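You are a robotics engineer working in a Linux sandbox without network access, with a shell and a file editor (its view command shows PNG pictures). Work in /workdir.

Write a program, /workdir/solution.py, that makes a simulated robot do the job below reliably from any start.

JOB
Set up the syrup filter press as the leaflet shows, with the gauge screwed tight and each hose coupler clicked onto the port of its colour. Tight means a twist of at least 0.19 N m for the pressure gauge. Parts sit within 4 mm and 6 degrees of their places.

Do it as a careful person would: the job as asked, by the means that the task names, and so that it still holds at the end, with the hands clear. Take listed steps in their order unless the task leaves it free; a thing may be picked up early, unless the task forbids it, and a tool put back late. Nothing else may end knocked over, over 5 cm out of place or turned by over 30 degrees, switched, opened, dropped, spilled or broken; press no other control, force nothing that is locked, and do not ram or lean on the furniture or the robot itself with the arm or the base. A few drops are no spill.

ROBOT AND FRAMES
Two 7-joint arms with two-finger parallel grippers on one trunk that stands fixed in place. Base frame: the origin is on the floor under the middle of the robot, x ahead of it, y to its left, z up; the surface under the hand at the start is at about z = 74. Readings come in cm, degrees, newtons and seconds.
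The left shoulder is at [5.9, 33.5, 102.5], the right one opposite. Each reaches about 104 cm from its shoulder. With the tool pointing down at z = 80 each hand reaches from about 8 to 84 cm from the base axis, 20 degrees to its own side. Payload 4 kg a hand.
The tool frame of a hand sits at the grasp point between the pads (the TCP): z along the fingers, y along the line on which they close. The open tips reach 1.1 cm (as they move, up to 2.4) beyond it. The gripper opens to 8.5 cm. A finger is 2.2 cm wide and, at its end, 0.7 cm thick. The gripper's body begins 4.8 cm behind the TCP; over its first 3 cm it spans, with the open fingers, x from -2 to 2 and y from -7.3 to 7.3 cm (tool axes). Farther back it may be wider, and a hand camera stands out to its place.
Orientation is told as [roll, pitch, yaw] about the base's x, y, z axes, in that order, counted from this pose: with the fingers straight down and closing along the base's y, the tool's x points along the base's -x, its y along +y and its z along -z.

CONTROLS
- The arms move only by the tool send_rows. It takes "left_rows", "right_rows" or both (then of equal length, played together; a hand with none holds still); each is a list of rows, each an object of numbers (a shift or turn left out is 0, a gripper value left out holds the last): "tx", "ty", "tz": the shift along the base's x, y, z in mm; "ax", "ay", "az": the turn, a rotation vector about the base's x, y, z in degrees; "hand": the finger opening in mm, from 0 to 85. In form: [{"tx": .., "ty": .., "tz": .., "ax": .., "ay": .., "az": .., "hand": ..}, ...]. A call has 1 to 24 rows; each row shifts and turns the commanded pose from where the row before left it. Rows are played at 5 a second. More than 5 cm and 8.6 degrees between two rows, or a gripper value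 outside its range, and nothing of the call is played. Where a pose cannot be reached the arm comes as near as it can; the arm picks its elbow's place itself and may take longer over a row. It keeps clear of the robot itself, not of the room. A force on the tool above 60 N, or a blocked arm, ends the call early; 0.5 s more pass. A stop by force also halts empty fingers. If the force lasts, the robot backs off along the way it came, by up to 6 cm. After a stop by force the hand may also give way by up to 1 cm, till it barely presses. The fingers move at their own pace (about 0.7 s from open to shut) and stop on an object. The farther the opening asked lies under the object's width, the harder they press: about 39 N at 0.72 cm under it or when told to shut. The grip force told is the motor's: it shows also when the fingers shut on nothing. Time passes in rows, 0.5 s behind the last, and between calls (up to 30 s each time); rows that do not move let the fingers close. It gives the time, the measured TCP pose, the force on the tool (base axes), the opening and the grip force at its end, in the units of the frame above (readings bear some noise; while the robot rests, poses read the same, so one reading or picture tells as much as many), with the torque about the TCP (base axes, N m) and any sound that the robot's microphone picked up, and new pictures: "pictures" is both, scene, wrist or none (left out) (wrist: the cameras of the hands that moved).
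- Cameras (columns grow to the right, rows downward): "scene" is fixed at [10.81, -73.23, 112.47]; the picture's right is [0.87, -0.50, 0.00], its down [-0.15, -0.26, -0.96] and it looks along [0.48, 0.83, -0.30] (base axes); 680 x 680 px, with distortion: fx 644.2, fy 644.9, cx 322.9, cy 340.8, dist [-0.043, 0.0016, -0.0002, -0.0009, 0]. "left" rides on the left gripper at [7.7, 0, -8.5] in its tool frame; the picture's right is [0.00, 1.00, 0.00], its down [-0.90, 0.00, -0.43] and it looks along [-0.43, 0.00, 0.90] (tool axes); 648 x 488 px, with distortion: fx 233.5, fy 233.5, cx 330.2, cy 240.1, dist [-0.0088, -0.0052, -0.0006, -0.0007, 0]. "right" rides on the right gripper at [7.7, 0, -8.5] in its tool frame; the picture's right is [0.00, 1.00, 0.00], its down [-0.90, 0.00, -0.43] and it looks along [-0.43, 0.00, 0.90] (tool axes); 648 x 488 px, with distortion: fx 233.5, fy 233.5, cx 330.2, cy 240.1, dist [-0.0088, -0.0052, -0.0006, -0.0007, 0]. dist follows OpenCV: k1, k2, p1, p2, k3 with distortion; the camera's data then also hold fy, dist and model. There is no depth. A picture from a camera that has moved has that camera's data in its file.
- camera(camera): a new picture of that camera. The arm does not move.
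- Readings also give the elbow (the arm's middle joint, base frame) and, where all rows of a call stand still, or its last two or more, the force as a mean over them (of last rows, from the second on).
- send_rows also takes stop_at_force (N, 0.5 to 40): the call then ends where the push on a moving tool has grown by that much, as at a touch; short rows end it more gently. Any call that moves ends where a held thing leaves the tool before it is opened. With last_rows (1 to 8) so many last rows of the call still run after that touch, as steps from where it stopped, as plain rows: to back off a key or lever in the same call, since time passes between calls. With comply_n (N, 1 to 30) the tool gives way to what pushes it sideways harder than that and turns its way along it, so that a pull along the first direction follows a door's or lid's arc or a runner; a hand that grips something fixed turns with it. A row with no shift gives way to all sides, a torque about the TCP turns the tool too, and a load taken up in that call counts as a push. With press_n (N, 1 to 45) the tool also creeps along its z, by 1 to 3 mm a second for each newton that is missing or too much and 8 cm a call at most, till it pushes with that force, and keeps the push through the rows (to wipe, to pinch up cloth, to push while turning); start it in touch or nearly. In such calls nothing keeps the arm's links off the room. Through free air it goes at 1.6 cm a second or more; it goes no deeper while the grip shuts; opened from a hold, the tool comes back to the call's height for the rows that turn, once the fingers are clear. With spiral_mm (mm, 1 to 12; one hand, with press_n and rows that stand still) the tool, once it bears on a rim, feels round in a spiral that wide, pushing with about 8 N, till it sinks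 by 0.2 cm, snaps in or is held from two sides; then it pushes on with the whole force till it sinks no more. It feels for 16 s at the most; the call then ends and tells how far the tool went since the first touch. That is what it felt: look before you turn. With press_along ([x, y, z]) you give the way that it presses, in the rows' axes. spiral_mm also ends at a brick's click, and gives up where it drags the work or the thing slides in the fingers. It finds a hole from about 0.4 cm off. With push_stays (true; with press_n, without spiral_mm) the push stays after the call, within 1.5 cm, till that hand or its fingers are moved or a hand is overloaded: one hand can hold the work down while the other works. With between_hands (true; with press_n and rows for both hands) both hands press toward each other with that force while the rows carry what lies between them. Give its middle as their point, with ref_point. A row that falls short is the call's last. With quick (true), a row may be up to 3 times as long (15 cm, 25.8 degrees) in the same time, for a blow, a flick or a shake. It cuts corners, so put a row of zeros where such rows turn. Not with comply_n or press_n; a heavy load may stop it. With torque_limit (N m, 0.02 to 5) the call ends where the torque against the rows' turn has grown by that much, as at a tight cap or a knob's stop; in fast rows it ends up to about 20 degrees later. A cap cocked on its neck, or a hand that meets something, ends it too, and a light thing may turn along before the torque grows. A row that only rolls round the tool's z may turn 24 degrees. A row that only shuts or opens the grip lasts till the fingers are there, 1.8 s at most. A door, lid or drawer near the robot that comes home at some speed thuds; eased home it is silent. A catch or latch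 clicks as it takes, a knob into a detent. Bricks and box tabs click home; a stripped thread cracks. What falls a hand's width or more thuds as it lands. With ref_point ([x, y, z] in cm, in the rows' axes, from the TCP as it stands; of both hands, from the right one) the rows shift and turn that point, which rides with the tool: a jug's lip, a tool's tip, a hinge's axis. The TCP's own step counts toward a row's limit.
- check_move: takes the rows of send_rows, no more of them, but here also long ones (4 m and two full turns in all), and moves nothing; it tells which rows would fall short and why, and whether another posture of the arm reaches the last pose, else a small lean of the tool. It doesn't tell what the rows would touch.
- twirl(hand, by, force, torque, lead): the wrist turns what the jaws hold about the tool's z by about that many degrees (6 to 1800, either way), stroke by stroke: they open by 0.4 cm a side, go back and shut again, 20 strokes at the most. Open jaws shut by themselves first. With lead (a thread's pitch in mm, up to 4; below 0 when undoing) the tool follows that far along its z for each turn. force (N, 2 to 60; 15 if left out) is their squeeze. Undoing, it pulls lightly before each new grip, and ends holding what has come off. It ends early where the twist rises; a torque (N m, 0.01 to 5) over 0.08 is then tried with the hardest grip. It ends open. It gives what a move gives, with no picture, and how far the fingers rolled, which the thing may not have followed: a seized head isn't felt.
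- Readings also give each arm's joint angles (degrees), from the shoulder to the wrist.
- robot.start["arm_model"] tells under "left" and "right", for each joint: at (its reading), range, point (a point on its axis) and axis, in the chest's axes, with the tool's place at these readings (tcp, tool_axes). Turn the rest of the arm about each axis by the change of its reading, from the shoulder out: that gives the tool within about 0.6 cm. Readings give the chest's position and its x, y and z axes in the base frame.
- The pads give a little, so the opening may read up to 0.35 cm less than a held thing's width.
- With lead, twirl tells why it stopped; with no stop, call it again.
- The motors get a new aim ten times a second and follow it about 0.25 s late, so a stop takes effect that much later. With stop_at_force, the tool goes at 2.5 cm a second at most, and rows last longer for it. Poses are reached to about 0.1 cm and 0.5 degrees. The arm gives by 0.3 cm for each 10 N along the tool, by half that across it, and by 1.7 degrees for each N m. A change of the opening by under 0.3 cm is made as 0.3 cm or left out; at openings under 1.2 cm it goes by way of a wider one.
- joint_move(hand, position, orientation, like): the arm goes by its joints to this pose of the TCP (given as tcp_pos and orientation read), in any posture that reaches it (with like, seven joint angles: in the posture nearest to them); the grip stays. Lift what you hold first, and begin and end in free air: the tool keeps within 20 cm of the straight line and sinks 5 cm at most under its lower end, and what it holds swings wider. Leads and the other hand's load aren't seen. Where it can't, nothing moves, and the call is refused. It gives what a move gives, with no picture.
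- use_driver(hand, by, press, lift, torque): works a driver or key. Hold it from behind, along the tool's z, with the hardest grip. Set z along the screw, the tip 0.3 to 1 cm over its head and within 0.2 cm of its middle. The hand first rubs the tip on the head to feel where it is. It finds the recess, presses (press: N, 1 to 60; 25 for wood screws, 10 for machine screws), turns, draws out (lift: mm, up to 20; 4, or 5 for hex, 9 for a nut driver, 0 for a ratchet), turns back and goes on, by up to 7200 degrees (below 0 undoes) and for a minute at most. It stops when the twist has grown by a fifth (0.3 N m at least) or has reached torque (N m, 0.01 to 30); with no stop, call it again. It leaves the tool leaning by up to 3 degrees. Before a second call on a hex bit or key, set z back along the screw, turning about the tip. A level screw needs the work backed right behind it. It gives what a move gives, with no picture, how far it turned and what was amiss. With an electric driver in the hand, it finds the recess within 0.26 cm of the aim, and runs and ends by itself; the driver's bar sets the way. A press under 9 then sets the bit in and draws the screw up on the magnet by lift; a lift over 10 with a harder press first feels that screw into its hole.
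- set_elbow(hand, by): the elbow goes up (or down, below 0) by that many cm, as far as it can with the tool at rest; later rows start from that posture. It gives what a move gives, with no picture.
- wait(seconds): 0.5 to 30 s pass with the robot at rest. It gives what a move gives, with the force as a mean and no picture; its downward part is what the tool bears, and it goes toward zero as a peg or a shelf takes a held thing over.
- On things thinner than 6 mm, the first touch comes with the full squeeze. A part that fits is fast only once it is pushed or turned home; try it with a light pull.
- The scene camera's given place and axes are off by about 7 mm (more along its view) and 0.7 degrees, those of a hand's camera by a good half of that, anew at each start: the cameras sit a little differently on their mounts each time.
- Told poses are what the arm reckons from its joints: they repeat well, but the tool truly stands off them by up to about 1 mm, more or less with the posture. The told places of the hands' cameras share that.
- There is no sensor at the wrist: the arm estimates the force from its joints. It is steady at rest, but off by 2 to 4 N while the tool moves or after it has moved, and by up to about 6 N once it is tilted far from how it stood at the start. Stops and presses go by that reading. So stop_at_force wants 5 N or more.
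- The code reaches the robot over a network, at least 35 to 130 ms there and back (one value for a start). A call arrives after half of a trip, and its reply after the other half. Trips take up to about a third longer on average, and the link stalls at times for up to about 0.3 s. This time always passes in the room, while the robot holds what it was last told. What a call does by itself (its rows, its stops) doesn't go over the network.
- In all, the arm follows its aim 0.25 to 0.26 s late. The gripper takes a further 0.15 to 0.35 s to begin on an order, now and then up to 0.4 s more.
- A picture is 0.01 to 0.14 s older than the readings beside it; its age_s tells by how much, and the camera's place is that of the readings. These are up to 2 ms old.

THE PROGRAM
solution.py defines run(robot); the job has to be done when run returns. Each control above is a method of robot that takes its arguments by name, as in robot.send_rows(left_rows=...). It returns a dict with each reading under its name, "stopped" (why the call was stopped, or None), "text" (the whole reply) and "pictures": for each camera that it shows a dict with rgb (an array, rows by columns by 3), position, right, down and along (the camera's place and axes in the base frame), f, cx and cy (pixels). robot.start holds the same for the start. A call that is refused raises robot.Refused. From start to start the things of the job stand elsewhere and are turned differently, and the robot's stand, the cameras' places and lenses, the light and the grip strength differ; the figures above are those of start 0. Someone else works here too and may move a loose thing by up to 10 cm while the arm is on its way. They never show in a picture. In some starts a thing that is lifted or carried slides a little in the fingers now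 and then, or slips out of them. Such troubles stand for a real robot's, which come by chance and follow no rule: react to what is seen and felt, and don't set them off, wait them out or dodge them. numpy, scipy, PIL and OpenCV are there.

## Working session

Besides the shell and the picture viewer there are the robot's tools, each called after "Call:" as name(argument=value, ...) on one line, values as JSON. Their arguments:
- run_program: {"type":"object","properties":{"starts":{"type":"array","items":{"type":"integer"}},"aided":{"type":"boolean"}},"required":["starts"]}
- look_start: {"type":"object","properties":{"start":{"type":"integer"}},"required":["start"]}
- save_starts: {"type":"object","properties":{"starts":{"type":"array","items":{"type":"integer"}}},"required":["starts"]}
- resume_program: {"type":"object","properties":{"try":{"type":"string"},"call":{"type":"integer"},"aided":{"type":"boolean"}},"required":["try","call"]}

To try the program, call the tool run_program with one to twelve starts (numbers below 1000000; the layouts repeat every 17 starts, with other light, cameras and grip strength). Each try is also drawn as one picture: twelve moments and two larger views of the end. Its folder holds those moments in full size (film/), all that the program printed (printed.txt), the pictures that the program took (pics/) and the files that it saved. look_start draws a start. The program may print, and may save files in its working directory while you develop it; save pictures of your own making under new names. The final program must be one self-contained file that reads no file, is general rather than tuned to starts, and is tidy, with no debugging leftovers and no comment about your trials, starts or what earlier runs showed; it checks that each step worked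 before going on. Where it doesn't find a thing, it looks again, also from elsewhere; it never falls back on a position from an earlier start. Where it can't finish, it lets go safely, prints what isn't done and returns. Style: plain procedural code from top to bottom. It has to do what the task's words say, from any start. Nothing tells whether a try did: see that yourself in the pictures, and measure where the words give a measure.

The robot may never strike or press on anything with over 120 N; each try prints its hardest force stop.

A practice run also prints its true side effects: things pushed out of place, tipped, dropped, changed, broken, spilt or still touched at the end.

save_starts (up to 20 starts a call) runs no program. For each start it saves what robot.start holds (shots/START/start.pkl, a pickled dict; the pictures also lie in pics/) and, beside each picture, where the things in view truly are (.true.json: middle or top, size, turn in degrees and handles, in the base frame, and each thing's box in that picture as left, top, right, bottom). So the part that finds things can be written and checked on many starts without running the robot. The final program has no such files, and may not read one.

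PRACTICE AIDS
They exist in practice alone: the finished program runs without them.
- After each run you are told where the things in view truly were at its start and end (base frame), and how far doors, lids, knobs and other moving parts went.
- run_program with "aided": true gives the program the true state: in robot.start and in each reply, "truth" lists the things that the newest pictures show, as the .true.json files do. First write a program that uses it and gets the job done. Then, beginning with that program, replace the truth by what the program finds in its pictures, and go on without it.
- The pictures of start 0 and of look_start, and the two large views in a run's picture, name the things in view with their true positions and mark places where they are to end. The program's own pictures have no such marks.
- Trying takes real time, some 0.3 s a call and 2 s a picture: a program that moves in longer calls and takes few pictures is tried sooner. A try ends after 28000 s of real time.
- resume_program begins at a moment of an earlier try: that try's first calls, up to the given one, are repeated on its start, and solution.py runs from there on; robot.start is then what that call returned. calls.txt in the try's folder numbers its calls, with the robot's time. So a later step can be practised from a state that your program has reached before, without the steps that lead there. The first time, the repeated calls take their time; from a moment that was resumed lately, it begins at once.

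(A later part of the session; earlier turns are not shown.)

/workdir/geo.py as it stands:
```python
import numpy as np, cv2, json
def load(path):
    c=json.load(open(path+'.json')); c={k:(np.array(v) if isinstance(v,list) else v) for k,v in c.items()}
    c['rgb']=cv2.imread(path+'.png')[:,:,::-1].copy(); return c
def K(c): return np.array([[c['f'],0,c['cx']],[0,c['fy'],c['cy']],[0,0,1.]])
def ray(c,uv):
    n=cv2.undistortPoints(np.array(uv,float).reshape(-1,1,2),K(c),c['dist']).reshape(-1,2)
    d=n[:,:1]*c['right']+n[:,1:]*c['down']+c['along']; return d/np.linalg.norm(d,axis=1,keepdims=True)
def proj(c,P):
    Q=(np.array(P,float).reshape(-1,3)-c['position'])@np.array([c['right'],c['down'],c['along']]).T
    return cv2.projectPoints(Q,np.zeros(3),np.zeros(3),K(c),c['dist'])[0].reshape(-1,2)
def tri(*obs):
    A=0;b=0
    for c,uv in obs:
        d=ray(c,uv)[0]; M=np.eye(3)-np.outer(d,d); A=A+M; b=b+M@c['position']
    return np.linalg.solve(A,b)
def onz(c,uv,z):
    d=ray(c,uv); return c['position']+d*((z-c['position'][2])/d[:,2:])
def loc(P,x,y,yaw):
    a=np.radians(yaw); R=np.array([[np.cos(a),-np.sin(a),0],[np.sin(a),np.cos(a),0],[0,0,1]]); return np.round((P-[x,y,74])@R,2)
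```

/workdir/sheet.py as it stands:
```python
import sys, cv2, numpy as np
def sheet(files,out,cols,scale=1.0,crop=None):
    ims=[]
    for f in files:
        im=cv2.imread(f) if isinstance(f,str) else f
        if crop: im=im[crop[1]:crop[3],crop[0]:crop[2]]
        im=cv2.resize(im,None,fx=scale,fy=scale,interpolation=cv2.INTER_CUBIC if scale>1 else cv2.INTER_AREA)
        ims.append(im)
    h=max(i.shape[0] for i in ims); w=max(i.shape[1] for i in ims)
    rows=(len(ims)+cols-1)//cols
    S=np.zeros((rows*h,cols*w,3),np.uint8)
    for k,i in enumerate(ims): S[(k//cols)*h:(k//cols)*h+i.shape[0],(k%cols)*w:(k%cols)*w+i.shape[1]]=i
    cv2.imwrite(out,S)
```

Call:
run_program(starts=[0], aided=true)

```text
start 0: the program ran to its end; ended at 162 s after 33 calls; force stops 0; side effects: none; picture: runs/004_start0/film.png
truly, at the start (base frame, cm): filter press stand middle [54.9, 4.0, 87.5], turned -85.0 degrees; filter frame middle [48.2, 39.8, 80.6], turned -62.0 degrees; waffle plate middle [56.5, -16.6, 81.3], turned -82.0 degrees; filter frame middle [50.6, 35.4, 80.6], turned -62.0 degrees; waffle plate middle [57.2, -21.6, 81.3], turned -82.0 degrees; filter frame middle [52.9, 30.9, 80.6], turned -62.0 degrees; waffle plate middle [57.9, -26.5, 81.3], turned -82.0 degrees; filter frame middle [55.3, 26.5, 80.6], turned -62.0 degrees; end plate middle [45.8, 44.2, 81.3], turned -62.0 degrees; closing wedge middle [58.7, -31.5, 82.0], turned -82.0 degrees; pressure gauge middle [40.0, 14.1, 75.5], turned -29.0 degrees; hose coupler middle [39.5, 0.8, 75.1], turned 104.0 degrees; hose coupler middle [45.7, -26.5, 75.1], turned -92.0 degrees; press leaflet middle [74.6, 5.9, 95.3], turned -87.0 degrees; slotted holder middle [57.6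, -24.0, 76.5], turned -82.0 degrees; slotted holder middle [50.6, 35.4, 76.5], turned -62.0 degrees
truly, at the end (base frame, cm): filter press stand middle [54.9, 4.0, 87.5], turned -85.0 degrees; filter frame middle [48.2, 39.8, 80.6], turned -62.0 degrees; waffle plate middle [56.5, -16.6, 81.3], turned -82.0 degrees; filter frame middle [50.6, 35.4, 80.6], turned -62.0 degrees; waffle plate middle [57.2, -21.6, 81.3], turned -82.0 degrees; filter frame middle [52.9, 30.9, 80.6], turned -62.0 degrees; waffle plate middle [57.9, -26.5, 81.3], turned -82.0 degrees; filter frame middle [55.3, 26.5, 80.6], turned -62.0 degrees; end plate middle [45.8, 44.2, 81.3], turned -62.0 degrees; closing wedge middle [58.7, -31.5, 82.0], turned -82.0 degrees; pressure gauge middle [54.0, 14.2, 101.8], turned -52.0 degrees; hose coupler middle [39.5, 0.8, 75.1], turned 104.0 degrees; hose coupler middle [45.7, -26.5, 75.1], turned -92.0 degrees; press leaflet middle [74.6, 5.9, 95.3], turned -87.0 degrees; slotted holder middle [57.6, -24.0, 76.5], turned -82.0 degrees; slotted holder middle [50.6, 35.4, 76.5], turned -62.0 degrees
30.6, -21.3, 68.3, 11.0, 82.8, 50.7] None {}
   >> ["left joints allow a turn about the tool's z of: [150.0, -250.0]"]
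[([54.1, 14.4, 102.5], -29.0, 0, [100.9, 104.1], {})]
45.6 left [53.97, 14.18, 103.78] [0.2, -0.2, 99.7] F [-1.2, -0.3, 0.3] T [0.02, -0.23, 0.34] w 6.12 0.1 q [10.0, 30.9, -20.5, 68.3, 10.5, 82.8, 51.2] None {'fingers rolled': 180.0, 'strokes': 3}
   >> ['fingers rolled: 180.0', 'strokes: 3']
[([54.0, 14.2, 102.2], 150.0, 0, [100.6, 103.7], {})]
66.0 left [53.96, 14.23, 103.78] [0.1, -0.3, 100.1] F [0.1, 0.0, -0.5] T [0.0, 0.01, 0.22] w 6.12 0.1 q [10.4, 30.7, -19.7, 68.5, 10.2, 82.6, 51.0] None {'fingers rolled': 180.0, 'strokes': 3}
   >> ['fingers rolled: 180.0', 'strokes: 3']
[([54.0, 14.2, 102.1], -29.0, 0, [100.5, 103.6], {})]
85.7 left [53.96, 14.21, 103.76] [0.0, -0.2, 99.9] F [-1.1, 0.3, 0.1] T [-0.02, -0.22, 0.26] w 6.12 0.1 q [10.7, 30.6, -19.2, 68.6, 9.9, 82.5, 51.4] None {'fingers rolled': 180.0, 'strokes': 3}
   >> ['fingers rolled: 180.0', 'strokes: 3']
[([54.0, 14.2, 102.0], 150.0, 0, [100.5, 103.6], {})]
106.2 left [53.97, 14.25, 103.73] [0.5, -0.1, 100.1] F [-1.5, -1.4, 1.3] T [0.03, -0.34, 0.07] w 6.12 0.0 q [10.7, 30.8, -18.8, 68.3, 9.4, 82.9, 51.6] None {'fingers rolled': 180.0, 'strokes': 3}
   >> ['fingers rolled: 180.0', 'strokes: 3']
[([54.0, 14.2, 101.9], -29.0, 0, [100.4, 103.5], {})]
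127.2 left [53.96, 14.27, 103.69] [0.5, -0.3, 99.9] F [0.0, -0.8, 0.0] T [0.15, -0.03, 0.24] w 6.12 0.1 q [10.9, 30.8, -18.5, 68.2, 9.4, 82.9, 51.9] None {'fingers rolled': 180.0, 'strokes': 3}
   >> ['fingers rolled: 180.0', 'strokes: 3']
[([54.0, 14.2, 101.9], 150.0, 0, [100.3, 103.4], {})]
147.2 left [53.98, 14.21, 103.65] [1.3, -0.5, 99.5] F [-1.9, 1.1, 0.2] T [-0.16, -0.25, 0.11] w 6.12 0.1 q [11.1, 31.5, -18.4, 67.2, 9.1, 84.0, 52.5] None {'fingers rolled': 180.0, 'strokes': 3}
   >> ['fingers rolled: 180.0', 'strokes: 3']
[([54.0, 14.2, 101.8], -30.0, 0, [100.2, 103.3], {})]
160.1 left [53.99, 14.22, 103.7] [1.3, 0.2, 79.3] F [-1.2, -1.4, 0.1] T [0.15, -0.24, 0.04] w 6.16 0.0 q [8.5, 32.0, -23.0, 67.2, 11.4, 84.2, 71.0] the twist at the wrist rose to the torque asked for {'fingers rolled': 11.0, 'strokes': 2}
   >> ['fingers rolled: 11.0', 'strokes: 2', 'stopped: the twist at the wrist rose to the torque asked for']
[([54.0, 14.2, 101.8], -52.0, 0, [100.2, 103.3], {})]
161.7 left [54.0, 14.22, 109.98] [-0.2, 0.0, 100.0] F [-1.0, -1.1, 1.0] T [0.03, -0.05, 0.22] w 7.06 0.0 q [11.9, 29.8, -18.4, 58.3, 9.1, 93.0, 52.5] None {}
```

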